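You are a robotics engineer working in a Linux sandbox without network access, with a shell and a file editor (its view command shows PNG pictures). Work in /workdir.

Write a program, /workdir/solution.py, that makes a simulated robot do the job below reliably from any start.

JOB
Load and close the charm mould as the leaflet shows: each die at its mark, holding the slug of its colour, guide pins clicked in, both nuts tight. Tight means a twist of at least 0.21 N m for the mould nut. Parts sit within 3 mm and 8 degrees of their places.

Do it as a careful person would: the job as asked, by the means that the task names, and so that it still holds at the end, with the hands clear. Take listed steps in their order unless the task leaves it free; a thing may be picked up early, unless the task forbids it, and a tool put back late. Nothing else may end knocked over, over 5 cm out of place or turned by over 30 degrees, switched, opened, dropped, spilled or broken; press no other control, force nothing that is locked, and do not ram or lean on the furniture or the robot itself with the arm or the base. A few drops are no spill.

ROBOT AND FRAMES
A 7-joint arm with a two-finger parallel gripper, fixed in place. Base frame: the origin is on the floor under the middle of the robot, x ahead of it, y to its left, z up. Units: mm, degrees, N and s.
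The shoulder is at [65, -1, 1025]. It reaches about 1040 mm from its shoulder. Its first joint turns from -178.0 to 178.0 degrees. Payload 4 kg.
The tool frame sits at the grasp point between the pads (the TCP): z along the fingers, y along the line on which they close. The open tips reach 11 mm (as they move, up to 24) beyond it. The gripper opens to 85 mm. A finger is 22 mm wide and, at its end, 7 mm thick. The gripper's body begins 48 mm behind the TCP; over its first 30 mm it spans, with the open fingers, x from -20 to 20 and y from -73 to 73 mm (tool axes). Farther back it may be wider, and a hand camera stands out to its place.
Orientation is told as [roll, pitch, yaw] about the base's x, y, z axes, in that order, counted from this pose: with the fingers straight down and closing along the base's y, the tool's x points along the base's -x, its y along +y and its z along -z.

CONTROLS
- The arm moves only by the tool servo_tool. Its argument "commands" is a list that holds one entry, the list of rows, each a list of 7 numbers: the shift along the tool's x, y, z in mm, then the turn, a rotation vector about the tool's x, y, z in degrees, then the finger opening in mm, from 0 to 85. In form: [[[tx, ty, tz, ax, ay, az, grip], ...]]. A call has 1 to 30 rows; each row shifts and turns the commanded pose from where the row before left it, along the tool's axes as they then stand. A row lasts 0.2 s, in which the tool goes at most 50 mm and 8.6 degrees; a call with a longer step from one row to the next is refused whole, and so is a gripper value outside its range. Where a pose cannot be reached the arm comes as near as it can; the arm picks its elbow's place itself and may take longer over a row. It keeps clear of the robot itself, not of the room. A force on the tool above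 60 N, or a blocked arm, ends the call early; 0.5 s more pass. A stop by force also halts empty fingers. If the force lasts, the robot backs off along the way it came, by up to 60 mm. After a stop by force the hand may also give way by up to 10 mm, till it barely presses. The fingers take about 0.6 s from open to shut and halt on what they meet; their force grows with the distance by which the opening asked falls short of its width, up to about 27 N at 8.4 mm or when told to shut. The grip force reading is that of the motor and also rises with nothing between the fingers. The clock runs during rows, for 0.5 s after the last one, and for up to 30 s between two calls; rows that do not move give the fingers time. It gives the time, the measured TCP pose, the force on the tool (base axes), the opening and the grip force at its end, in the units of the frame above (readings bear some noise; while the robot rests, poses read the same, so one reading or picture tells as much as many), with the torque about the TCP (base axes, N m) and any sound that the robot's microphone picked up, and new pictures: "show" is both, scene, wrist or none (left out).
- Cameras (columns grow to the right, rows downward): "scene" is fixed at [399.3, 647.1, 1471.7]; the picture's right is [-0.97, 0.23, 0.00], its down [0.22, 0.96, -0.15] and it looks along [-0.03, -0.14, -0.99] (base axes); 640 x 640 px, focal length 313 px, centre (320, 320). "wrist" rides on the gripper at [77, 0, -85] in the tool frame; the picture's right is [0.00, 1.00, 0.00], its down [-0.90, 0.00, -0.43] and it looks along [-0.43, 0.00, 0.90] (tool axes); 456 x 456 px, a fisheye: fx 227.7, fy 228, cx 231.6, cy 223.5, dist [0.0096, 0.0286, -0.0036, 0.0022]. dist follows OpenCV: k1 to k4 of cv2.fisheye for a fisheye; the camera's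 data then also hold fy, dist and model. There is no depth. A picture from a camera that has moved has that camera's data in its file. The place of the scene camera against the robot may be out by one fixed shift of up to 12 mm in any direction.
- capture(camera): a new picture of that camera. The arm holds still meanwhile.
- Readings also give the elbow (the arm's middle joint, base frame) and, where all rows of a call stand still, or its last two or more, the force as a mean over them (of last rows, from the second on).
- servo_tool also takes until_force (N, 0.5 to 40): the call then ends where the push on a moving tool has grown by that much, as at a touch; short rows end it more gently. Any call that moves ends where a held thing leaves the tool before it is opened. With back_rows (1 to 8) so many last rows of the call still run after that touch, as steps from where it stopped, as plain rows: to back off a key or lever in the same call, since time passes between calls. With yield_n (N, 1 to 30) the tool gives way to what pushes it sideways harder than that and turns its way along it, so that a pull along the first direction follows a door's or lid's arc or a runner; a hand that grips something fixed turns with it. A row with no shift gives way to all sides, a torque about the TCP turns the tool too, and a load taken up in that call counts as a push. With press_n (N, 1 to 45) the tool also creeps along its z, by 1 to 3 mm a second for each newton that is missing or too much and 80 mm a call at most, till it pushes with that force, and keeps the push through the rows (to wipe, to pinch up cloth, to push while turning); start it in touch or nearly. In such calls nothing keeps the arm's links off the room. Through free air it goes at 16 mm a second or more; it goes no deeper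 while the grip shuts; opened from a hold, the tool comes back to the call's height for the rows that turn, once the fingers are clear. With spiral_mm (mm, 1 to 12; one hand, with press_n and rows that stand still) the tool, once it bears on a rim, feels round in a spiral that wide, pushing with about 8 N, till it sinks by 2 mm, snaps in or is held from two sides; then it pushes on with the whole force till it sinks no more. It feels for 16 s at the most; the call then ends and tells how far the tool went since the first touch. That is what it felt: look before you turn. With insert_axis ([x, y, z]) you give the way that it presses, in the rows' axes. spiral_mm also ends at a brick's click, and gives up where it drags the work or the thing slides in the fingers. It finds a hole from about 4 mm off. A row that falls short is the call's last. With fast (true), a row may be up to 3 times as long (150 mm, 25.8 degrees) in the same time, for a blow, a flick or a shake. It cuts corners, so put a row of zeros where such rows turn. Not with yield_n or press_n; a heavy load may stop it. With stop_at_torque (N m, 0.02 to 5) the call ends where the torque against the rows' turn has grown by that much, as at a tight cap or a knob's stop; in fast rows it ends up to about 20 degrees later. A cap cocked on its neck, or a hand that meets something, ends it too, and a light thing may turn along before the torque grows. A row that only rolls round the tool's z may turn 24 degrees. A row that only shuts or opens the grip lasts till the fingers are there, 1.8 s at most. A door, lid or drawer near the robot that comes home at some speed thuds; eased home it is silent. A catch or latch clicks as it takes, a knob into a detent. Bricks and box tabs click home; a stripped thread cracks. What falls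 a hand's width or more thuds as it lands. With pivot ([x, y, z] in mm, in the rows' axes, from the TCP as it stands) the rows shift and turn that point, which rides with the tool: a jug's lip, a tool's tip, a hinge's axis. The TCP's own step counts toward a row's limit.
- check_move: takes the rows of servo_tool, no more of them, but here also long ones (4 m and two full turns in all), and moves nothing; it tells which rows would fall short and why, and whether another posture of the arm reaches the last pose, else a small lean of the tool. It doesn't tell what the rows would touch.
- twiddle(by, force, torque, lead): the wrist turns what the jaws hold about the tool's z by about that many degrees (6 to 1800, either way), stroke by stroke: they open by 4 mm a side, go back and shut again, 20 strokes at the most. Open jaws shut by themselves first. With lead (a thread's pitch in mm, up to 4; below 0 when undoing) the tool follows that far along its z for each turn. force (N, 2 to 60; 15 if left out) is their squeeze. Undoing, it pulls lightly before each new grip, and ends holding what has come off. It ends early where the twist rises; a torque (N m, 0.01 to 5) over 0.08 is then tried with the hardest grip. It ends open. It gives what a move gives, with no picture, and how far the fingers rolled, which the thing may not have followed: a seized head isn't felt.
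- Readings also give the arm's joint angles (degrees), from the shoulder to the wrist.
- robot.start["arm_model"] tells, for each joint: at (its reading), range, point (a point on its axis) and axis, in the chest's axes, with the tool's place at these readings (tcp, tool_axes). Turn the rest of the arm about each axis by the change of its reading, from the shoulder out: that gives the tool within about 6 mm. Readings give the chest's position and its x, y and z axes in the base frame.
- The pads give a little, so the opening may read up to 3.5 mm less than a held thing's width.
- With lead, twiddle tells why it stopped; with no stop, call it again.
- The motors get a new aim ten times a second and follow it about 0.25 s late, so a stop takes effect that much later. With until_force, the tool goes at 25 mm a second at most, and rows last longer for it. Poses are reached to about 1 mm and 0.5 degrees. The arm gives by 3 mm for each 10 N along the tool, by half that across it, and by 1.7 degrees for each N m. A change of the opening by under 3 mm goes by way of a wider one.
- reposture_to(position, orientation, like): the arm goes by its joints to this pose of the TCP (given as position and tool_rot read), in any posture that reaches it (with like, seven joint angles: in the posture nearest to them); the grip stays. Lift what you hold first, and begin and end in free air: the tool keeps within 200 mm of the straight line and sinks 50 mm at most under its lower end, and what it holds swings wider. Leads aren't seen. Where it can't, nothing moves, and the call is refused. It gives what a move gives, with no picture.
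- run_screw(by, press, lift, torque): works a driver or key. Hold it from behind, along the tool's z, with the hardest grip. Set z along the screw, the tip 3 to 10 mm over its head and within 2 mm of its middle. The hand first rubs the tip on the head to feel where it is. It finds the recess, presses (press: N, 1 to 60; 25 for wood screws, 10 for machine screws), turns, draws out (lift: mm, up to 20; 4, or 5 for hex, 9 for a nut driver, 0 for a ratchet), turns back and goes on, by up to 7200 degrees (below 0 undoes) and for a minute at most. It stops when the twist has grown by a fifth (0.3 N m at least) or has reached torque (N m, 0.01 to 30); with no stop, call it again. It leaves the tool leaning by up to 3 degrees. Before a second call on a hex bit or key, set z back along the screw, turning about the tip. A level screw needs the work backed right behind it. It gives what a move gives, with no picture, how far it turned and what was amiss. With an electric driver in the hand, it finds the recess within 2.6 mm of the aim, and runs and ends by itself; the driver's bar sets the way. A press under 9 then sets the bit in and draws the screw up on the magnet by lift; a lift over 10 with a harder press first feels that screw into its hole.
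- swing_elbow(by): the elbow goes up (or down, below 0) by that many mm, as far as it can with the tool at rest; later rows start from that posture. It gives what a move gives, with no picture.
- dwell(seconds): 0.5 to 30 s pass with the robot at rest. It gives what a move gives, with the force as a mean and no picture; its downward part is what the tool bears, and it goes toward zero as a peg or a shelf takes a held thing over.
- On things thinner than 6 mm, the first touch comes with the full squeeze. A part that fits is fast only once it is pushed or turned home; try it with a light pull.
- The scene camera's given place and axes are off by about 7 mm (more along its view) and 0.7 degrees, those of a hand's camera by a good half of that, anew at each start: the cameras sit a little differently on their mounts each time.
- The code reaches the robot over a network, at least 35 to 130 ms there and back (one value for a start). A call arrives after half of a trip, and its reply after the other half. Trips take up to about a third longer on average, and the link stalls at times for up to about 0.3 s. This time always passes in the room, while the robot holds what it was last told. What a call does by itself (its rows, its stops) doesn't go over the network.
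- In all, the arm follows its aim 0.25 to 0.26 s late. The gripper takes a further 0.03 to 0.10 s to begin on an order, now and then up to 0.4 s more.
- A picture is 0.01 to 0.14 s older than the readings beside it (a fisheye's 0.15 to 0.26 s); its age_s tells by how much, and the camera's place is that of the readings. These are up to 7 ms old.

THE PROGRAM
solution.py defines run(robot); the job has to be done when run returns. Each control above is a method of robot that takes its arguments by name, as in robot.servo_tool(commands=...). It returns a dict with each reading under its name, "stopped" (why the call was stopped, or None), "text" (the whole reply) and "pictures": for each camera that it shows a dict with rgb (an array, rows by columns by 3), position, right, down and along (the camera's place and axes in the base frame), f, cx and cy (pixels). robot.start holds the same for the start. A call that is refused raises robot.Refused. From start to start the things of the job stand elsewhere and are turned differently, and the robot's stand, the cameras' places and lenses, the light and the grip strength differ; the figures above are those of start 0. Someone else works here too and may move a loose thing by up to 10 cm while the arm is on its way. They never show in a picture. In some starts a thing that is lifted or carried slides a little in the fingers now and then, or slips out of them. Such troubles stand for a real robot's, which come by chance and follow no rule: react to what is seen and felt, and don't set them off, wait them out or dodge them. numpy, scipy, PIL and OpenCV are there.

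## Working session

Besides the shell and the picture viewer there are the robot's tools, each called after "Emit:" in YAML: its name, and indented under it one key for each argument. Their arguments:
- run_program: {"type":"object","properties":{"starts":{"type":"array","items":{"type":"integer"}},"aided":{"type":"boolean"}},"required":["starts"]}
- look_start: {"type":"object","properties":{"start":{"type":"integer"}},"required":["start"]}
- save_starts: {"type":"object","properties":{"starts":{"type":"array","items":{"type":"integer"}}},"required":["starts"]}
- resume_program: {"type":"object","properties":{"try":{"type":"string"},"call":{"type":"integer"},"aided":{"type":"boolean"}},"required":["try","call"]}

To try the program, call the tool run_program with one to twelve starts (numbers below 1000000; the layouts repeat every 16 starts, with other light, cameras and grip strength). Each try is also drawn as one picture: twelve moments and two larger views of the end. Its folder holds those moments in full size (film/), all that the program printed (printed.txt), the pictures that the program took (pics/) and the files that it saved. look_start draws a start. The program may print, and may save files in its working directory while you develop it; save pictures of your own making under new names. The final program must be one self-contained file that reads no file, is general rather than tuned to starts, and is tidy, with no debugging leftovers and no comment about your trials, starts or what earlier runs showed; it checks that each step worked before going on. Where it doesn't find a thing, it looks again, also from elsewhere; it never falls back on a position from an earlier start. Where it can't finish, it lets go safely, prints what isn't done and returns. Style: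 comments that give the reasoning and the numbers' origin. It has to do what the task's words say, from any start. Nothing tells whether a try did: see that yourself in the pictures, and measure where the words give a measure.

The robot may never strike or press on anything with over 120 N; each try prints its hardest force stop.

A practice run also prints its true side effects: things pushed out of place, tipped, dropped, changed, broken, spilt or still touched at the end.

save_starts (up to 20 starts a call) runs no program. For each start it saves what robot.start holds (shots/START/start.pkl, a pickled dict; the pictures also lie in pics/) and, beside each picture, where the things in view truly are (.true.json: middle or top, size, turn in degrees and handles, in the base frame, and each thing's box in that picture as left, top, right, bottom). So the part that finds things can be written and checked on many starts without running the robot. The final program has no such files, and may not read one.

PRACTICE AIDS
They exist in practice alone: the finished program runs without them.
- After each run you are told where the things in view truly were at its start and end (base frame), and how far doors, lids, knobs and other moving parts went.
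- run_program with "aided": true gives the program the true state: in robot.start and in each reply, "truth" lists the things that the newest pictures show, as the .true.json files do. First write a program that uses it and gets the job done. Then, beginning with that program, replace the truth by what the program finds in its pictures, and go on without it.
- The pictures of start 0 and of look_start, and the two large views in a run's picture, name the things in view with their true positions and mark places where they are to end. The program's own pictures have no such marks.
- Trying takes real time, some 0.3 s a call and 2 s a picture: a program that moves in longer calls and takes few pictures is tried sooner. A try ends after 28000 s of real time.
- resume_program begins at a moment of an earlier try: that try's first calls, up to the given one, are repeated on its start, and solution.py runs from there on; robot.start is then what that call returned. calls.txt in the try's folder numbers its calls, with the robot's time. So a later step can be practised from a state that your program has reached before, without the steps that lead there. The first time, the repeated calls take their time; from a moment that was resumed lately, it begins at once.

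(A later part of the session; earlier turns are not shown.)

```bash
cd /workdir/dev; cat src/a_basics.py src/f_plan.py; cat hook.py hook1.py; ls ../ | head -50
```

```text
"""Loads and closes the charm mould.

The wrist camera is calibrated on the scene itself, every part is found by its colour and measured by
fitting its outline in several pictures, each grip is planned against a height map of what stands
around, and each placing is checked by touch and by a picture. Units: mm, degrees, N, N m.
"""
import collections
import contextlib
import functools
import itertools

import cv2
import numpy as np
from scipy import ndimage
from scipy.optimize import least_squares
from scipy.spatial.transform import Rotation

X, Y, UP = np.eye(3)
FINGERS_DOWN = np.diag([-1.0, 1.0, -1.0])


class Setback(Exception):
    """A step went wrong in a way that a fresh look and another try may cure."""


def turn(axis, degrees):
    """Rotation matrices about an axis; degrees may be an array."""
    vectors = np.multiply.outer(np.asarray(degrees, float), np.asarray(axis, float))
    return Rotation.from_rotvec(vectors.reshape(-1, 3), degrees=True).as_matrix().reshape(*vectors.shape, 3)


def rotvec(matrix):
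    return Rotation.from_matrix(matrix).as_rotvec(degrees=True)


def norm(v):
    return np.linalg.norm(v, axis=-1)


def unit(v):
    return v / (norm(v)[..., None] + 1e-12)


def dot(a, b):
    return np.sum(a * b, axis=-1)


def wrap(degrees):
    return (degrees + 180.0) % 360.0 - 180.0


def angle(a, b):
    return np.degrees(np.arccos(np.clip(dot(unit(a), unit(b)), -1.0, 1.0)))


def angle_about(axis, a, b):
    return np.degrees(np.arctan2(dot(np.cross(a, b), axis), dot(a, b)))


def heading(v):
    return np.degrees(np.arctan2(v[..., 1], v[..., 0]))


def swing(a, b):
    """The smallest turn that takes direction a to direction b."""
    return turn(unit(np.cross(a, b)), angle(a, b))


def ramp(value, zero, one):
    return np.clip((value - zero) / (one - zero), 0.0, 1.0)


def hand_axes(yaw, lean=0.0):
    """Fingers down, leaning about their closing line; a positive lean lifts the camera."""
    return turn(UP, yaw) @ turn(Y, lean) @ FINGERS_DOWN


class Pose:
    """A place and three axes (the columns of R). Called on points, it carries them out of its frame."""

    def __init__(self, p, R=np.eye(3)):
        self.p, self.R = np.array(p, float), np.array(R, float)

    def __call__(self, points):
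        return np.asarray(points, float) @ self.R.T + self.p

    def __matmul__(self, other):
        return Pose(self(other.p), self.R @ other.R)

    def __add__(self, shift):
        return Pose(self.p + shift, self.R)

    @property
    def inverse(self):
        return Pose(-self.p @ self.R, self.R.T)

    def turned(self, rotation, about):
        return Pose(about + rotation @ (self.p - about), rotation @ self.R)


# ----------------------------------------------------------------------------------------- planning

CRUISE = 60.0     # the empty hand travels at least this far over the table
CARRY = 40.0      # a load goes just over a die on the board, so that it neither bounces nor rolls far if it falls
NUT_ROOM = 10.0   # opened by this much, the fingers pass midway between a nut and the guide pin beside it
NUT_LIFT = 18.0   # raised by this much, they clear the nut from the deepest grip


class Relief:
    """The heights of all that stands on the table, on a 1 mm grid, widened by a few sideways gaps.

    A hand that clears it at a pose also clears it on the way straight down to that pose.
    """

    GAPS = (1, 2, 4, 7, 12)
    COSTS = np.array([np.inf, 8.0, 2.5, 0.6, 0.15, 0.0])

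    def __init__(self, things, table):
        self.table = table
        corners = np.vstack([thing.pose(thing.kind.corners)[:, :2] for thing in things])
        self.corner, self.size = corners.min(0) - 20, np.ptp(corners, axis=0).astype(int) + 40
        heights = np.full(self.size, table, np.float32)
        for thing in things:
            skin = thing.pose(thing.kind.skin)
            np.maximum.at(heights, self._cells(skin), skin[:, 2].astype(np.float32))
        self.levels = []
        for more in np.diff(np.r_[0, self.GAPS]):
            heights = cv2.dilate(heights, cv2.getStructuringElement(cv2.MORPH_ELLIPSE, (2 * more + 1, 2 * more + 1)))
            self.levels.append(heights)

    def _cells(self, points):
        cells = np.clip(points[..., :2] - self.corner + 0.5, 0, self.size - 1).astype(int)
        return cells[..., 0], cells[..., 1]

    def headroom(self, points, level):
        return (points[..., 2] - self.levels[level][self._cells(points)]).min(-1)

    def crowding(self, points):
        """A cost that grows as the gap round the points shrinks, infinite where they would touch."""
        cells, level = self._cells(points), 0
        while level < len(self.GAPS) and (points[:, 2] - self.levels[level][cells]).min() > 0.4:
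            level += 1
        return self.COSTS[level]

    def rise(self, points, height=CRUISE):
        """How far the points must go up (below 0: may come down) to be moved about freely."""
        return max(self.table + height - points[:, 2].min(), 14 - self.headroom(points, -1))


@functools.cache
def hand_points(*openings):
    """Points on the hand's surface at these openings: close on the fingers, wider and 4 mm out elsewhere."""
    points = []
    for k, piece in enumerate(hand_pieces(max(openings)) + hand_pieces(min(openings))[-4::2]):
        finger = piece[..., 2].max() > 0
        piece = piece + (0 if finger else 4) * np.sign(piece - piece.mean((0, 1, 2)))
        edges = [norm(np.diff(piece, axis=axis)).max() for axis in range(3)]
        ticks = [np.linspace(0, 1, int(edge / (2.5 if finger else 7)) + 2) for edge in edges]
        grid = np.einsum("ai,bj,ck,ijkx->abcx", *[np.c_[1 - t, t] for t in ticks], piece, optimize=True)
        shell = np.ones(grid.shape[:3], bool)
        shell[1:-1, 1:-1, 1:-1] = False
        points.append(grid[shell])
    return np.vstack(points)


def pose_cost(arm, relief, pose, points, lift=70):
    """What speaks against a tool pose: strain on the arm, there and on the way in, a slant, and crowding."""
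    slant = angle(pose.R[:, 2], -UP)
    if slant > 85:
        return np.inf
    cost = arm.strain(pose.p, pose.R) + (slant / 40) ** 2
    if np.isfinite(cost):
        cost += relief.crowding(pose(points))
    if np.isfinite(cost):
        cost += arm.strain(pose.p + UP * lift, pose.R)
    return float(cost)


def staleness(pose, tried):
    """Tool axes that were tried in vain cost more, so that another try is also another way."""
    return sum(2 * ramp(norm(rotvec(pose.R.T @ R)), 40, 0) for R in tried)


def alike(kind, pose, flips=False):
    """The poses in which a thing of this kind fills the same space."""
    step = 15 if kind.round else 90 if kind is DIE else 180
    sides = (0, 180) if flips and kind.round else (0,)
    return [pose @ Pose((0, 0, 0), turn(X, side) @ turn(UP, yaw)) for side in sides for yaw in range(0, 360, step)]


def lies(thing):
    return abs(thing.pose.R[2, 2]) < 0.6


def resting(kind, spot, R):
    """The pose with these axes in which a thing has its lowest point at the spot's height."""
    return Pose(spot - UP * (kind.corners @ R[2]).min(), R)


def grips(kind, leans, bites=(1.0, 0.75), half=None):
    """Tool poses in a thing's frame that close along its y, each with a cost for how little the pads cover
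    of a strip that reaches by half to either side of its middle."""
    tip = fingertip(kind.width)
    half = half or (4.0 if kind.round else 10.0)
    strip = np.stack(np.meshgrid(np.linspace(-half, half, 9), 0, kind.top - np.linspace(0, kind.bite, 12)), -1).reshape(-1, 3)
    for lean in leans:
        R = hand_axes(0, lean)
        side = 1 if lean <= 0 else -1
        low_corner = R @ [11 * side, 0, tip]
        # Leaning, the pad's low corner has to come nearer to the thing's axis for the pad to cover that.
        places = {11} if lean == 0 else {5, 8} if abs(lean) < 40 else {-1, 2, 3.4, 5, 8, 12}
        for aside, bite in itertools.product(places, bites):
            grip = Pose([-aside * side, 0, kind.top - bite * kind.bite] - low_corner, R)
            local = grip.inverse(strip)
            cover = np.mean((np.abs(local[:, 0]) <= 11.01) & (local[:, 2] <= tip + 0.01))
            if cover > 0.18:
                yield grip, 4 * (1 - cover) ** 2 + (1 - cover)


def plan_move(arm, relief, thing, seats, tried):
    """The cheapest way, if there is one, to take the thing to one of the seats: (its pose, grip, seat)."""
    kind = thing.kind
    poses = alike(kind, thing.pose, flips=True)
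    taking, leaving = hand_points(kind.width, kind.width + 11), hand_points(kind.width, kind.width + 7)
    present = arm.unwound_yaw(arm.aim)
    # A lying part is stood up by a hand that leans one way to take it and the other way to set it.
    slight, steep = (0, 12, -12, 22, -22, 33, -33), (45, -45, 57, -57, 68, -68, 77, -77)
    for leans in (steep, slight) if lies(thing) else (slight, steep):
        best = (np.inf, None)
        for grip, weakness in grips(kind, leans):
            picks, places = [pose @ grip for pose in poses], [seat @ grip for seat in seats]
            pick_costs = np.array([pose_cost(arm, relief, pose, taking) + staleness(pose, tried) for pose in picks])
            if weakness + pick_costs.min() >= best[0]:
                continue
            place_costs = np.array([pose_cost(arm, relief, pose, leaving) for pose in places])
            pick_yaws, place_yaws = (np.array([arm.unwound_yaw(pose) for pose in side]) for side in (picks, places))
            costs = (weakness + (pick_costs + np.abs(pick_yaws - present) / 500)[:, None] + place_costs
                     + np.abs(pick_yaws[:, None] - place_yaws) / 400)
            i, j = np.unravel_index(costs.argmin(), costs.shape)
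            if costs[i, j] < best[0]:
                best = (costs[i, j], (poses[i], grip, seats[j]))
        if best[1]:
            break
    return best[1]


def plan_shift(arm, relief, thing, spots, tried):
    """A way, if there is one, to move an awkward part to one of the roomy spots: (grip, its width, the tool's pose over the spot).

    Any two opposite sides will do. The part keeps its stance, but a die that is upside down is rolled onto its side.
    """
    kind = thing.kind
    roll = kind is DIE and thing.pose.R[2, 2] < -0.6
    picks = [(np.inf,)]
    for pose, (axis, width) in itertools.product(alike(kind, thing.pose), ((1, kind.width), (2, 2 * kind.top))):
        if abs(pose.R[2, axis]) < 0.14 and kind is not PLATE:
            # On the round side of a lying part the tips must pass its middle. A pin may be taken by a free end,
            # while its ends themselves slip from the pads easily.
            barrel = kind.round and axis == 1 and lies(thing)
            span = kind.top + 2 if barrel else 9
            leans, depths = (45, -45) if roll else (0, 15, -15, 32, -32), (3.5, 2.5) if barrel else (4, 2, 0, -3)
            for yaw, lean, share, depth in itertools.product((-90, 90), leans, np.linspace(-1, 1, 9), depths):
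                R = hand_axes(heading(pose.R[:, axis]) + yaw, lean)
                pick = Pose(pose.p + R @ [share * span, 0, depth - fingertip(width)], R)
                cost = pose_cost(arm, relief, pick, hand_points(width, width + 8)) + staleness(pick, tried)
                picks.append((cost + 1.7 * share ** 2 - depth / 5 + 4 * (width > 50), pick, width, lean))
    if np.isinf(min(pick[0] for pick in picks)):
        return None
    _, pick, width, lean = min(picks, key=lambda pick: pick[0])
    grip, best = thing.pose.inverse @ pick, (np.inf, None)
    for spot, yaw in itertools.product(spots, range(0, 360, 30)):
        R = hand_axes(yaw, -lean if roll else lean) @ grip.R.T
        place = resting(kind, spot, R) @ grip
        # A lying part is next taken by a hand that leans toward its top, which is easiest toward the robot.
        cost = pose_cost(arm, relief, place, hand_points(width, width + 7)) - R[:2, 2] @ unit(arm.shoulder - spot)[:2]
        best = min(best, (cost, place), key=lambda option: option[0])
    return best[1] and (grip, width, best[1])


def plan_strokes(arm, relief, places, firm):
    """The grip and the yaws, clockwise, that turn a nut at these places best.

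    The nut grips like an octagon, so strokes of whole eighths of a turn keep the pads on its flats.
    On its stud it stands over the narrower collar, so the tips may reach below it. Long strokes are best to
    spin it. A firm grip covers the flats out to their corners, or a twist would squeeze the nut from the pads.
    """
    points = hand_points(NUT.width, NUT.width + NUT_ROOM)
    yaws = arm.bearing(places[0]) - 180 + np.arange(150, -151, -7.5)
    best = (0.0, None)
    for grip, weakness in grips(NUT, (0, 12, -12, 22, -22, 30, -30, 37, -37, 44, -44), (1.0, 0.75, 1.3, 1.7), 7 if firm else 4):
        # An upright hand turns by its last joint alone, which is faster and keeps it better centred.
        ease = (2.0 if grip.R[2, 2] < -0.999 else -grip.R[2, 2]) / (1 + (12 if firm else 1) * weakness)
        if ease * 30 ** 0.7 <= best[0]:
            continue
        costs = np.array([max(pose_cost(arm, relief, Pose(p, turn(UP, yaw)) @ grip, points, lift=NUT_LIFT) for p in places)
                          for yaw in yaws])
        for steps in range(6, 31, 6):
            for first in range(len(yaws) - steps):
                span = slice(first, first + steps + 1)
                merit = ease * steps ** 0.7 / (1 + 0.2 * costs[span].mean())
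                if costs[span].max() < 4.5 and merit > best[0]:
                    best = (merit, (grip, yaws[span]))
    if not best[1]:
        raise Setback("there is no room to turn the nut")
    return best[1]


def plan_route(arm, relief, points, goal, hub, loaded):
    """Poses that carry the points of hand and load to above the goal, as low as is safe.

    The hand turns on the way, or else at one end or over the hub, whichever keeps it lowest.
    """
    start, best = arm.aim, (np.inf, None)
    hub = np.array([*hub[:2], max(start.p[2], goal.p[2])])
    for stops in ([], [Pose(start.p, goal.R)], [Pose(goal.p, start.R)], [Pose(hub, start.R), Pose(hub, goal.R)]):
        ends = [start, *stops, goal]
        poses = [start] + [pose for a, b in zip(ends, ends[1:]) for pose in arm.path(a, b, step=18, degrees=4)]
        rises = ndimage.maximum_filter1d([relief.rise(pose(points), CARRY if loaded else CRUISE) for pose in poses], 5)
        # A load comes down where it may, by up to 12 mm from one pose to the next.
        count = np.arange(len(poses))
        rises = np.maximum(rises, -12 * loaded * np.minimum(count, count[::-1]))
        poses = [pose + UP * rise for pose, rise in zip(poses, rises)]
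        strain = arm.strain(np.array([pose.p for pose in poses]), np.array([pose.R for pose in poses]))
        cost = len(poses) + max(pose.p[2] for pose in poses) / 2 + 10 * min(strain.max(), 4) + 60 * np.isinf(strain).sum()
        best = min(best, (cost, poses[:-1:2] + poses[-1:]), key=lambda option: option[0])
    return best[1]




# ======== DEV HOOK
import pickle as _pk, time as _tm, traceback as _tb
np.set_printoptions(precision=2, suppress=True, linewidth=200)
_LOG = []; _TXT = open('dbg.txt', 'w'); _TRUTH = []
def say(*a):
    print(*[round(float(x), 2) if isinstance(x, (float, np.floating)) else x for x in a], file=_TXT, flush=True)
def _note(T):
    for t in T or []:
        if t['name'] not in ('mould base', 'pressure plate') and 'die' not in t['name']:
            c = [o for o in _TRUTH if o['name'] == t['name'] and norm(np.array(o['centre']) - t['centre']) < 12]
        else: c = [o for o in _TRUTH if o['name'] == t['name']]
        for o in c: _TRUTH.remove(o)
        _TRUTH.append(t)
def thing_of(t):
    n = t['name']; c = np.array(t['centre'], float); R = turn(UP, t.get('yaw', 0))
    if 'die' in n: return Thing(DIE, Pose(c, R), dict(h='red', s='yellow', f='blue', b='green')[n[0]])
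    if 'base' in n: return Thing(BASE, Pose(c - [0, 0, 16.6], R))
    if 'plate' in n: return Thing(PLATE, Pose(c - [0, 0, 11], R))
    for k, K in (('slug', SLUG), ('pin', PIN), ('collar', COLLAR), ('nut', NUT)):
        if k in n: return Thing(K, Pose(c, R))
def terr(th):
    T = _LAST[0] if _LAST[0] else []
    c = [(thing_of(t), t) for t in T]; c = [(o, t) for o, t in c if o and o.kind is th.kind and (th.kind is not DIE or o.colour == th.colour)]
    if not c: return '-'
    o, t = min(c, key=lambda o: norm(o[0].pose.p - th.pose.p))
    return f"err{(th.pose.p - o.pose.p).round(1)} tilt {angle(th.pose.R[:,2],UP):.0f}/{t['tilt']}" + (f" yaw{wrap(4*(heading(th.pose.R[:,0])-t['yaw']))/4:.1f}" if not th.kind.round else '')
_LAST = [None]
class _Spy:
    def __init__(s, r): s.r = r; s.start = r.start; s.Refused = r.Refused; _note(r.start.get('truth')); _LOG.append(dict(call='start', reply=r.start))
    def __getattr__(s, name):
        def f(**k):
            r = _TAMPER[0](s.r, name, k) if _TAMPER[0] else getattr(s.r, name)(**k)
            if r.get('pictures'): _note(r.get('truth')); _LAST[0] = r.get('truth')
            _LOG.append(dict(call=name, args=k, reply={a: b for a, b in r.items() if a != 'arm_model' and (a != 'truth' or r.get('pictures'))}))
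            o = {a: b for a, b in k.items() if a not in ('commands', 'show', 'like', 'position', 'orientation', 'insert_axis')}
            x = {a: (b[:70] if isinstance(b, str) else b) for a, b in r.items() if a not in ('clock', 'position', 'tool_rot', 'contact_force', 'ft_torque', 'grip_width', 'finger_force', 'stopped', 'text', 'pictures', 'joint angles', 'elbow', 'chest position', 'chest axes', 'truth', 'arm_model', 'mean force', "joints allow a turn about the tool's z of")}
            say(f'    [{len(_LOG)-1}]', r.get('clock'), name[:5], len(k['commands'][0]) if 'commands' in k else '', o or '', r.get('position'), r.get('tool_rot'), 'F', r.get('mean force', r.get('contact_force')), 'T', r.get('ft_torque'), 'w', r.get('grip_width'), 'j3', (r.get('joint angles') or [0]*3)[2], x or '', 'PIC' if r.get('pictures') else '')
            return r
        return f
_fit = fit
def fit(thing, views, *a, **k):
    p0 = thing.pose; s = _fit(thing, views, *a, **k)
    if len(views) == 1 and k.get('tilt') == (0.1, 0.1, 4): say('  hover', thing, s, 'moved', thing.pose.p - p0.p, terr(thing))
    return s
_JOB = [None]; _TAMPER = [None]
def _wrap(cls, name, show=None):
    f = getattr(cls, name)
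    def g(self, *a, **k):
        t = _tm.process_time(); say(f'> {name}', *[str(x) for x in a if isinstance(x, (Thing, float, int))], 'call', len(_LOG))
        try: r = f(self, *a, **k)
        except Setback as e: say(f'< {name} SETBACK', e); raise
        say(f'< {name} cpu', _tm.process_time() - t, show(self, r, *a) if show else '')
        return r
    setattr(cls, name, g)
def _state(job):
    _LOG.append(dict(call='state', mount=(job.mount.p, job.mount.R), table=job.table, things=[(t.kind.name, t.colour, t.pose.p.copy(), t.pose.R.copy(), t.score, t.seat and (t.seat.p.copy(), t.seat.R)) for t in job.things()]))
import json as _js
def _fmt(t): return f'{t} {t.score:.2f} {terr(t)}'
_survey = Bench.survey
def survey(self, aside):
    _survey(self, aside); _LAST[0] = list(_TRUTH); _JOB[0] = self
    say('mount', self.mount.p, rotvec(self.mount.R), 'table', self.table, 'marks', self.base.marks, 'leaflet', self.leaflet and (self.leaflet.pose.p, self.leaflet.score))
    for t in self.things(): say('  ', _fmt(t))
    _state(self)
    TT = [t for t in map(thing_of, _TRUTH) if t and t.kind is not BASE]
    bad = [t for t in self.parts if not any(o.kind is t.kind and norm(o.pose.p - t.pose.p) < 5 for o in TT)]
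    if TT and bad or len(self.parts) != 15 or not self.leaflet: print('survey bad', list(map(str, bad)), len(self.parts), bool(self.leaflet))
Bench.survey = survey
_stock = Bench.take_stock
def take_stock(self, more):
    say('> stock', self.spot, more, 'call', len(_LOG)); _state(self); t0 = _tm.process_time()
    _stock(self, more); _state(self); say('< stock cpu', _tm.process_time() - t0, len(self.parts))
    for t in self.things():
        if not t.seat: say('  ', _fmt(t))
Bench.take_stock = take_stock
_wrap(Job, 'fetch', lambda s, r, *a: f'lean {angle(s.arm.aim.R[:,2],-UP):.0f}')
_wrap(Job, 'lower', lambda s, r, *a: f'short {r:.1f}')
_wrap(Job, 'confirm', lambda s, r, t, seat, v: 'off %.1f %.1f %.1f' % s.misfit(t, seat))
_wrap(Job, 'push_home')
_wrap(Job, "reach_nut", lambda s, r, *a: f"lean {angle(r[0].R[:,2],-UP):.0f} {np.ptp(r[1]):.0f}")
_wrap(Job, 'play', lambda s, r, *a: f'play {r:.2f}')
_wrap(Job, 'screw', lambda s, r, *a: f'{a[1]:.0f}>{r if r is None else round(r)}')
_wrap(Job, 'put_down')
_wrap(Job, 'dab')
_wrap(Job, 'shift_plate')
_wrap(Job, 'free_hand')
_grip = Job.check_grip
def check_grip(self, view):
    a = self.in_hand; _grip(self, view); d = a.inverse @ self.in_hand
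    say('  grip', self.held, self.in_hand.p - a.p, rotvec(d.R), terr(self.held))
    if norm(d.p) > 2: print('slid', self.held, d.p.round(1), terr(self.held))
Job.check_grip = check_grip
_base = Job.check_base
def check_base(self, *views):
    a = self.base.pose; _base(self, *views); say('  base', self.base.score, self.base.pose.p - a.p, terr(self.base))
Job.check_base = check_base
def run(robot):
    try:
        job = Job(_Spy(robot)); job.work()
        if robot.start.get('truth'):
            job.view_of(job.base.pose.p, UP * 260); _state(job); B = [t for t in _LAST[0] if t['name'] == 'mould base'][0]; P = thing_of(B).pose.inverse
            say('END', ' '.join(f"{t['name'].split()[-1][:3]}{P(t['centre']).round(0).astype(int).tolist()}t{t['tilt']}" for t in _LAST[0] if 'yaw' in t and thing_of(t) and t is not B))
        if '_after' in globals(): _after(job)
    except Exception: print(_tb.format_exc()[-700:])
    _pk.dump(_LOG, open('log.pkl', 'wb'))
__pycache__
dev
pics
runs
shots
solution.py
start0
util_show.py
util_show2.py
```

```bash
cd /workdir/dev; ls ../runs | tail -8; cat dg.py; grep -n -E "^(>|<) (screw|stock|play)|SETBACK" ../runs/021_start124/dbg.txt | head -90 | cut -c1-140
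```

```text
020_start134
020_start141
021_start113
021_start118
021_start124
021_start130
021_start134
021_start141
import sys,re,glob
f=glob.glob(f'/workdir/runs/{sys.argv[1]}*/dbg.txt')[0]; L=open(f).read().split('\n')
def sh(l):
    l=re.sub(r"'stopped in row (\d+)': .(the force on the tool changed|it sank|the torque against|[^,}]{0,40})[^}]*",lambda m:f'STOP{m[1]} {m[2][:22] if "force on" not in m[2] else "f"}',l)
    l=l.replace("'the tool went since the first touch'",'went').replace("'","").replace('servo','').replace(', ',',').replace('until_force: ','uf').replace('stop_at_torque: ','sat')
    if 'T' not in sys.argv: l=re.sub(r' T \[[^]]*\]','',l)
    return re.sub(r' j3 \S+','',re.sub(r' +',' ',l))
if len(sys.argv)==2:
    o=''
    for l in L:
        if l[:1] in '<>' and l:
            l=re.sub(r'cpu \S+','',l)
            if l[0]=='>': o+=('\n' if re.search('fetch|stock|reach_nut|INJ',l) else '')+(' '+l[2:].replace('call ','@') if re.search('fetch|stock|reach_nut|INJ|push',l) else '')
            else: o+=' '+' '.join(l.split()[2:])
        elif l.startswith('END'): o+='\n'+l
    print(re.sub(r' +',' ',o))
else:
    on=False
    for l in L:
        m=re.match(r'\s+\[(\d+)\]',l)
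        if m: on=int(sys.argv[2])<=int(m[1])<=int(sys.argv[3])
        if on and not l.startswith('> '): print(sh(l))
21:> stock [510.27 238.16 785.02] 0 call 21
56:< stock cpu 147.45 12
278:> stock [380.72 605.26 822.9 ] 0 call 165
316:< stock cpu 162.52 12
327:> stock [380.72 605.26 822.9 ] 1 call 205
365:< stock cpu 156.46 12
393:> stock [535.72 333.21 829.28] 2 call 257
419:< stock cpu 58.54 15
548:> stock [387.54 526.9  869.64] 0 call 354
561:< stock cpu 17.43 15
614:> screw nut 1872.0000000000014 call 393
666:< screw cpu 1.71 1872>None
667:> play nut call 441
684:< play cpu 0.3 play 1.39
709:> screw nut 1872.0000000000014 call 468
786:< screw cpu 8.74 1872>None
787:> play nut call 541
805:< play cpu 0.41 play 0.60
806:> screw nut 135 call 555
819:< screw cpu 0.94 135>None
820:> screw nut 135 call 564
842:< screw cpu 4.44 135>None
843:> screw nut 135 call 582
855:< screw cpu 0.37 135>None
856:> screw nut 135 call 590
878:< screw cpu 0.43 135>None
879:> screw nut 135 call 608
914:< screw SETBACK the loose base turns along with the nut
919:> stock [229.87 500.3  855.64] 0 call 628
936:< stock cpu 16.85 15
940:> screw nut 135 call 646
951:< screw SETBACK the loose base turns along with the nut
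956:> stock [230.66 499.57 855.63] 1 call 654
972:< stock cpu 9.66 15
976:> screw nut 135 call 671
987:< screw SETBACK the loose base turns along with the nut
992:> stock [230.67 500.11 855.6 ] 2 call 679
1008:< stock cpu 10.4 15
1012:> screw nut 135 call 696
1023:< screw SETBACK the loose base turns along with the nut
1028:> stock [230.43 499.8  855.56] 3 call 704
1041:< stock cpu 10.88 15
1045:> screw nut 135 call 718
1056:< screw SETBACK the loose base turns along with the nut
1061:> stock [231.68 499.58 855.63] 4 call 726
1077:< stock cpu 26.85 15
1081:> screw nut 135 call 743
1106:< screw SETBACK the loose base turns along with the nut
1111:> stock [232.8  499.52 856.28] 5 call 758
1128:< stock cpu 10.71 15
1132:> screw nut 135 call 776
1151:< screw SETBACK the loose base turns along with the nut
1156:> stock [234.85 499.49 856.23] 6 call 788
1172:< stock cpu 10.86 15
1176:> screw nut 135 call 805
1187:< screw SETBACK the loose base turns along with the nut
```

```bash
cd /workdir/dev; sed -n '879,914p;940,951p;976,987p;1081,1106p' ../runs/021_start124/dbg.txt | python3 -c "
import sys,re
for l in sys.stdin:
    l=l.rstrip()
    l=re.sub(r\"'stopped in row (\d+)': .[^}]*\",r'STOP\1',l).replace(\"'\",'').replace('servo','').replace(', ',',')
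    print(re.sub(r' j3 \S+','',re.sub(r' +',' ',l))[:170])
"
```

```text
> screw nut 135 call 608
> reach_nut nut True call 608
 [608] 1623.7 15 [229.5,499.5,903.1] [0.1,0.0,-79.1] F [-0.21,0.04,0.15] T [-0.01,0.01,0.01] w 38.0 PIC
 base 0.79 [ 0.81 -0.3 -0. ] err[ 0. -0. 0.9] tilt 0/0 yaw-0.6
< reach_nut cpu 0.3 lean 0 135
 [609] 1626.4 10 [230.6,498.3,888.8] [-0.4,-0.1,-11.7] F [0.4,-0.5,0.3] T [-0.02,-0.02,0.0] w 38.0
 [610] 1627.7 1 {until_force: 6} [229.6,498.6,870.9] [-0.4,-0.1,-11.7] F [-0.8,1.6,0.1] T [0.04,0.03,0.0] w 38.0
 [611] 1628.6 1 [229.8,499.9,871.0] [-0.2,-0.1,-11.7] F [0.7,2.41,-0.08] T [0.02,0.0,-0.03] w 27.9
 [612] 1630.8 18 {fast: False,stop_at_torque: 0.21} [230.1,500.1,870.9] [-0.1,0.3,-37.6] F [1.0,-0.5,0.5] T [0.03,0.02,-0.11] w 27.9 {STOP4}
 [613] 1631.9 3 [230.3,500.0,870.9] [-0.1,0.0,-42.4] F [-0.92,2.24,-4.51] T [0.09,0.0,0.14] w 27.9 PIC
 base 0.88 [-0.33 0.15 -0. ] err[-0.3 0.1 0.9] tilt 0/0 yaw-0.6
 [614] 1633.2 3 [230.9,499.2,871.2] [-0.1,0.0,-47.4] F [0.27,-0.09,-4.94] T [0.01,-0.01,0.07] w 27.7 PIC
 base 0.92 [-0.02 -0.14 -0. ] err[-0.3 -0. 0.9] tilt 0/0 yaw-0.6
 [615] 1634.5 3 [230.7,499.9,871.3] [-0.1,-0.1,-52.5] F [0.03,0.24,-5.68] T [0.0,-0.05,0.02] w 27.3 PIC
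 base 0.85 [ 0.41 0.17 -0. ] err[0.1 0.2 0.9] tilt 0/0 yaw-0.6
 [616] 1635.7 3 [230.9,499.7,871.6] [-0.1,0.1,-57.6] F [-1.39,0.44,-5.76] T [0.06,0.02,-0.12] w 26.5 PIC
 base 0.82 [ 0.01 -0.16 -0. ] err[0.1 0. 0.9] tilt 0/0 yaw-0.5
 [617] 1637.0 3 [231.0,499.4,871.6] [0.0,-0.3,-62.2] F [-1.46,-0.91,-5.64] T [0.01,0.01,0.17] w 26.0 PIC
 base 0.8 [-0. -0.1 -0. ] err[ 0.1 -0.1 0.9] tilt 0/0 yaw-0.5
 [618] 1638.5 3 [230.9,499.4,871.6] [0.0,-0.3,-64.5] F [-2.39,-2.77,-3.64] T [0.08,0.03,0.18] w 25.6 PIC
 base 0.83 [-0.06 0.08 -0. ] err[ 0. -0. 0.9] tilt 0/0 yaw-0.6
 [619] 1639.8 3 [231.0,499.5,871.6] [-0.1,-0.4,-67.3] F [-2.03,-2.64,-3.44] T [-0.07,-0.04,0.28] w 26.1 PIC
 base 0.84 [ 0.02 0.24 -0. ] err[0. 0.2 0.9] tilt 0/0 yaw-0.7
 [620] 1641.0 3 [230.9,499.4,871.6] [0.0,-0.2,-69.6] F [-1.02,-0.82,-4.14] T [0.11,0.11,0.18] w 26.1 PIC
 base 0.85 [ 0.04 0.03 -0. ] err[0.1 0.3 0.9] tilt 0/0 yaw-0.6
 [621] 1642.3 3 [230.9,499.5,871.6] [0.0,-0.3,-72.0] F [-0.3,-3.17,-2.83] T [0.03,0.06,0.27] w 26.1 PIC
 base 0.85 [0.01 0.01 0. ] err[0.1 0.3 0.9] tilt 0/0 yaw-0.6
 [622] 1643.6 3 [230.9,499.5,871.6] [-0.1,-0.3,-74.6] F [0.03,-0.15,-5.69] T [0.0,-0.07,0.31] w 26.1 PIC
 base 0.86 [ 0.06 -0.13 -0. ] err[0.1 0.1 0.9] tilt 0/0 yaw-0.7
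 [623] 1644.8 3 [230.9,499.5,871.6] [-0.1,-0.3,-76.9] F [0.24,-0.55,-3.55] T [0.03,0.12,0.25] w 26.1 PIC
 base 0.88 [ 0.09 -0.15 -0. ] err[ 0.2 -0. 0.9] tilt 0/0 yaw0.3
 [624] 1646.1 3 [230.7,499.3,871.6] [0.0,-0.1,-79.4] F [-0.29,-0.28,-3.52] T [0.14,0.15,0.24] w 26.1 PIC
 base 0.87 [ 0.51 -0.72 -0. ] err[0.7 0.3 0.9] tilt 0/0 yaw-0.1
 [625] 1647.4 3 [230.5,499.4,871.6] [0.0,-0.2,-82.0] F [-1.64,-1.63,-4.59] T [-0.15,-0.13,0.31] w 26.1 PIC
 base 0.56 [-0.68 1.06 0. ] err[-1.9 4.3 0.9] tilt 0/0 yaw-0.2
< screw SETBACK the loose base turns along with the nut
> screw nut 135 call 646
> reach_nut nut True call 646
 [646] 1717.0 10 [231.7,500.4,903.2] [0.3,-0.1,-64.2] F [-0.14,-0.18,-0.18] T [-0.01,0.01,0.01] w 37.4 PIC
 base 0.87 [-0.09 0.43 -0. ] err[0.3 0.9 1. ] tilt 0/0 yaw0.3
< reach_nut cpu 0.9 lean 0 135
 [647] 1719.6 10 [231.3,501.4,888.9] [0.1,-0.2,3.6] F [0.6,0.3,0.5] T [-0.02,-0.05,-0.03] w 37.4
 [648] 1720.9 1 {until_force: 6} [231.3,501.4,871.2] [0.1,-0.2,3.5] F [-0.1,0.2,0.8] T [-0.04,0.0,-0.01] w 37.4
 [649] 1721.8 1 [231.5,499.8,870.9] [-0.1,-0.2,3.6] F [0.26,-2.39,1.14] T [-0.12,0.03,0.01] w 26.9
 [650] 1722.6 18 {fast: False,stop_at_torque: 0.21} [231.0,499.9,871.5] [-0.2,-0.3,3.8] F [-1.2,-0.7,-0.3] T [0.03,-0.02,0.17] w 26.5 {STOP2}
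 [651] 1724.5 3 [230.3,499.2,871.1] [0.0,0.1,-1.1] F [-0.34,-0.09,-1.09] T [-0.12,0.06,0.22] w 26.5 PIC
 base 0.41 [ 4. -6.22 -0.01] err[ 1.3 -0.3 1. ] tilt 0/0 yaw-0.2
< screw SETBACK the loose base turns along with the nut
> screw nut 135 call 671
> reach_nut nut True call 671
 [671] 1786.2 10 [231.0,499.8,904.2] [0.2,0.0,-63.8] F [-0.23,-0.01,0.35] T [-0.02,0.0,0.01] w 37.1 PIC
 base 0.84 [-1.57 -0.48 -0. ] err[-0.2 -0.3 0.9] tilt 0/0 yaw-0.2
< reach_nut cpu 0.93 lean 0 135
 [672] 1788.9 10 [229.6,500.6,890.3] [0.2,0.0,3.6] F [0.8,0.3,0.4] T [0.0,-0.01,0.01] w 37.1
 [673] 1790.2 1 {until_force: 6} [229.9,500.0,872.8] [0.1,0.0,3.5] F [0.2,-0.4,-0.6] T [-0.02,-0.02,0.01] w 37.1
 [674] 1791.1 1 [229.8,499.4,872.7] [0.0,0.0,3.4] F [-0.29,-1.22,0.62] T [0.08,0.06,-0.02] w 26.2
 [675] 1792.0 18 {fast: False,stop_at_torque: 0.21} [229.3,499.9,872.6] [-0.1,0.0,0.9] F [-1.4,0.8,-0.1] T [0.06,-0.03,-0.23] w 26.2 {STOP2}
 [676] 1793.1 3 [230.5,499.6,872.6] [0.0,0.0,-3.7] F [-0.28,0.9,0.06] T [0.11,-0.01,-0.06] w 26.2 PIC
 base 0.41 [ 5.78 -5.99 0.02] err[0.6 0.7 0.9] tilt 0/0 yaw0.1
< screw SETBACK the loose base turns along with the nut
> screw nut 135 call 743
> reach_nut nut True call 743
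 [743] 1998.6 5 [232.5,500.8,905.3] [0.1,-0.2,-139.0] F [-0.16,0.07,-0.19] T [0.0,0.01,0.03] w 37.2 PIC
 base 0.88 [ 0.1 -0.01 -0.03] err[0.4 0.5 1.2] tilt 0/0 yaw-0.2
< reach_nut cpu 0.85 lean 0 225
 [744] 2002.3 15 [232.5,500.6,889.8] [-0.1,-0.1,-26.5] F [-0.5,-0.8,0.4] T [-0.02,0.0,-0.01] w 37.2
 [745] 2003.6 1 {until_force: 6} [233.5,500.7,872.8] [-0.1,-0.1,-26.6] F [-0.1,-0.3,0.1] T [0.0,0.0,0.02] w 37.2
 [746] 2004.5 1 [233.4,499.2,872.9] [-0.3,-0.1,-26.6] F [-1.23,-1.38,0.6] T [-0.06,0.02,0.06] w 27.8
 [747] 2005.3 18 {fast: False,stop_at_torque: 0.21} [233.9,498.9,872.8] [-0.3,-0.1,-27.2] F [-0.3,-0.3,-0.3] T [-0.01,-0.04,-0.15] w 27.8 {STOP2}
 [748] 2006.5 3 [232.9,499.3,872.7] [0.1,-0.3,-31.7] F [1.31,-1.92,0.1] T [0.1,-0.12,0.23] w 27.9 PIC
 base 0.84 [ 0.81 -0.08 0. ] err[1.2 0.4 1.2] tilt 0/0 yaw-0.3
 [749] 2007.8 3 [232.5,499.7,872.7] [0.1,0.0,-34.2] F [1.58,-1.01,0.43] T [0.01,-0.05,0.23] w 27.9 PIC
 base 0.84 [-0.12 0.32 0. ] err[1.1 0.7 1.2] tilt 0/0 yaw-0.3
 [750] 2009.1 3 [232.3,499.8,872.7] [0.1,0.1,-36.6] F [-0.08,-0.37,0.1] T [0.01,0.05,0.17] w 27.9 PIC
 base 0.84 [-0.04 0.01 0. ] err[1. 0.7 1.2] tilt 0/0 yaw-0.2
 [751] 2010.4 3 [232.5,499.8,872.7] [0.1,0.0,-39.3] F [1.24,-0.96,0.3] T [0.05,-0.13,0.13] w 27.8 PIC
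 base 0.86 [0.1 0.08 0. ] err[1.1 0.8 1.2] tilt 0/0 yaw-0.4
 [752] 2011.7 3 [231.5,500.4,872.6] [0.2,0.0,-44.4] F [0.44,-0.06,0.33] T [0.1,-0.07,0.06] w 27.3 PIC
 base 0.86 [-0.25 -0.1 0. ] err[0.9 0.7 1.2] tilt 0/0 yaw-0.3
 [753] 2013.0 3 [231.8,500.3,872.5] [0.1,-0.1,-49.8] F [1.05,-0.72,0.33] T [-0.14,0.06,-0.11] w 27.0 PIC
 base 0.84 [-0. 0.12 -0. ] err[0.9 0.8 1.2] tilt 0/0 yaw-0.3
 [754] 2014.2 3 [231.6,501.0,872.8] [0.2,0.0,-54.3] F [0.74,0.5,0.0] T [-0.01,0.02,0.09] w 26.2 PIC
 base 0.85 [0.32 0.07 0. ] err[1.2 0.9 1.2] tilt 0/0 yaw-0.4
 [755] 2015.5 3 [233.0,500.8,872.7] [0.1,-0.1,-59.5] F [1.75,2.08,0.44] T [0.05,-0.05,0.08] w 26.2 PIC
 base 0.42 [ 2.86 -6.02 0.02] err[1.1 0.9 1.2] tilt 0/0 yaw-0.6
< screw SETBACK the loose base turns along with the nut
```

```bash
cd /workdir/dev; sed -n '1,75p' ../runs/021_start124/dbg.txt | grep -v "^    \[" | cut -c1-150; grep -v "^    \[" ../runs/021_start124/dbg.txt | sed -n '95,175p' | cut -c1-120
```

```text
> stock [510.27 238.16 785.02] 0 call 21
< stock cpu 147.45 12
   base 0.85 err[-0.3  0.2  0.7] tilt 0/0 yaw0.0
   board 0.28 -
   leaflet 0.73 -
   plate 0.75 err[ 0.3 -0.3 -0.3] tilt 0/0 yaw0.3
   red die 0.89 err[0.3 0.5 0.7] tilt 23/24 yaw0.1
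   yellow die 0.84 err[ 0.4 -0.2  1. ] tilt 0/0 yaw-0.3
   blue die 0.81 err[-0.1  0.1  1.1] tilt 0/0 yaw0.2
   green die 0.77 err[-0.6 -0.4  1. ] tilt 0/0 yaw-0.5
   red slug 0.87 err[ 0.2 -0.3  1.1] tilt 0/0
   yellow slug 0.84 err[-1.  -0.1  1.1] tilt 0/0
   blue slug 0.88 err[-0.3 -0.6  1.1] tilt 0/0
   green slug 0.76 err[ 0.2 -0.5  1.1] tilt 0/0
   nut 0.84 err[-0.7  0.4  1.1] tilt 0/0
   collar 0.93 err[ 0.2 -0.6  0.6] tilt 0/0
   collar 0.88 err[0.3 0.  0.6] tilt 0/0
mount [   0.45  -30.4  -107.75] [-0.12 -0.08  0.01] table 780.61 marks ('red', 'yellow', 'blue', 'green') leaflet (array([ 48.44, 757.73, 901.49]), np
   base 0.85 err[-0.3  0.2  0.7] tilt 0/0 yaw0.0
   board 0.28 -
   leaflet 0.73 -
> fetch blue slug call 138
  hover blue slug 0.86 moved [ 0.22 -0.01 -0.  ] err[-0.  -0.6  1. ] tilt 0/0
< fetch cpu 1.81 lean 0
  grip blue slug [0.06 0.01 0.01] [ 0.  0. -0.] err[0.1 0.3 0.2] tilt 0/1
  base 0.85 [ 0.03 -0.21  0.01] err[-0.9  0.5  0.7] tilt 0/0 yaw-0.1
> lower call 148
< lower cpu 0.01 short 1.0
> confirm blue slug call 151
  base 0.86 [-0.06  0.29  0.03] err[-1.   0.8  0.8] tilt 0/0 yaw-0.0
< confirm cpu 0.09 off 1.3 2.2 0.3
> fetch green slug call 151
  hover green slug 0.74 moved [ 0.52 -0.17 -0.  ] err[ 0.7 -0.7  1.1] tilt 0/0
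< fetch cpu 1.65 lean 0
  grip green slug [-0.01  0.03 -0.02] [ 0. -0. -0.] err[-0.1  0.3  0.2] tilt 0/0
  base 0.76 [ 0.18 -0.74  0.01] err[-0.8  0.1  0.8] tilt 0/0 yaw0.2
> lower call 161
< lower cpu 0.01 short 0.7
> confirm green slug call 164
  base 0.79 [0.07 0.5  0.  ] err[-0.7  0.5  0.8] tilt 0/0 yaw0.1
< confirm cpu 0.08 off 0.5 2.0 0.4
> free_hand call 164
< free_hand cpu 0.01 
> stock [380.72 605.26 822.9 ] 0 call 165
< stock cpu 162.52 12
   base 0.85 err[-0.4  0.5  0.8] tilt 0/0 yaw0.1
   board 0.28 -
   leaflet 0.73 -
   plate 0.78 err[ 0.6 -0.2 -0.5] tilt 0/0 yaw0.3
   nut 0.86 err[-0.6  0.4  1.1] tilt 0/0
   collar 0.95 err[ 0.3 -0.5  0.6] tilt 0/0
   collar 0.81 err[0.5 0.2 0.6] tilt 0/0
> free_hand call 204
< free_hand cpu 0.02 
> stock [380.72 605.26 822.9 ] 1 call 205
< stock cpu 156.46 12
   base 0.82 err[-0.5  0.4  0.9] tilt 0/0 yaw0.1
   board 0.29 -
   leaflet 0.73 -
   plate 0.77 err[ 0.4 -0.4 -0.3] tilt 0/0 yaw0.3
   nut 0.85 err[-0.8  0.3  1.1] tilt 0/0
   collar 0.95 err[ 0.3 -0.6  0.6] tilt 0/0
   collar 0.91 err[0.4 0.2 0.6] tilt 0/0
> shift_plate 1 call 244
  hover plate 0.77 moved [ 0.17 -0.18 -0.04] err[ 0.5 -0.5 -0.3] tilt 0/0 yaw0.3
> put_down call 250
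< put_down cpu 0.28 
< shift_plate cpu 0.78 
> free_hand call 256
< free_hand cpu 0.01 
> stock [535.72 333.21 829.28] 2 call 257
< stock cpu 58.54 15
   base 0.81 err[-0.9  0.4  0.9] tilt 0/0 yaw0.2
   board 0.73 -
   leaflet 0.73 -
   plate 0.77 err[1.7 2.  0.4] tilt 14/14 yaw-0.3
   nut 0.84 err[-0.5  0.3  1.1] tilt 0/0
   collar 0.87 err[ 0.2 -0.5  0.6] tilt 0/0
   collar 0.84 err[0.2 0.3 0.6] tilt 0/0
   pin 0.79 err[-0.6 -0.6 -0.8] tilt 0/0
   pin 0.78 err[ 0.1  0.  -0.9] tilt 1/0
   nut 0.67 err[-0.1 -0.2  1.1] tilt 0/0
> fetch pin call 284
  hover pin 0.81 moved [-0.01 -0.1   0.  ] err[ 0.1 -0.1 -0.9] tilt 1/0
< fetch cpu 2.67 lean 1
  grip pin [-0.04  0.03 -0.01] [0. 0. 0.] err[ 0.7 -0.5 -1. ] tilt 1/1
  base 0.89 [ 0.31 -0.38 -0.01] err[-0.5  0.1  0.8] tilt 0/0 yaw0.1
  base 0.88 [0.12 0.31 0.04] err[-0.4  0.4  0.9] tilt 0/0 yaw0.1
> lower call 295
< lower cpu 0.01 short 5.2
> confirm pin call 299
  base 0.9 [-0.07 -0.16 -0.03] err[-0.5  0.2  0.9] tilt 0/0 yaw0.0
< confirm cpu 0.1 off 0.3 -0.2 0.4
> fetch pin call 299
  hover pin 0.73 moved [-0.45  0.61 -0.  ] err[-1.   0.1 -0.8] tilt 0/0
< fetch cpu 2.31 lean 12
  grip pin [-0.03 -0.01 -0.01] [-0. -0. -0.] err[ 0.6 -0.2 -0.3] tilt 1/1
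  base 0.76 [-0.03  0.16  0.03] err[-0.5  0.4  0.9] tilt 0/0 yaw-0.0
  base 0.78 [-0.22  0.23  0.02] err[-0.7  0.6  0.9] tilt 0/0 yaw-0.0
> lower call 311
< lower cpu 0.01 short 5.6
> confirm pin call 315
```

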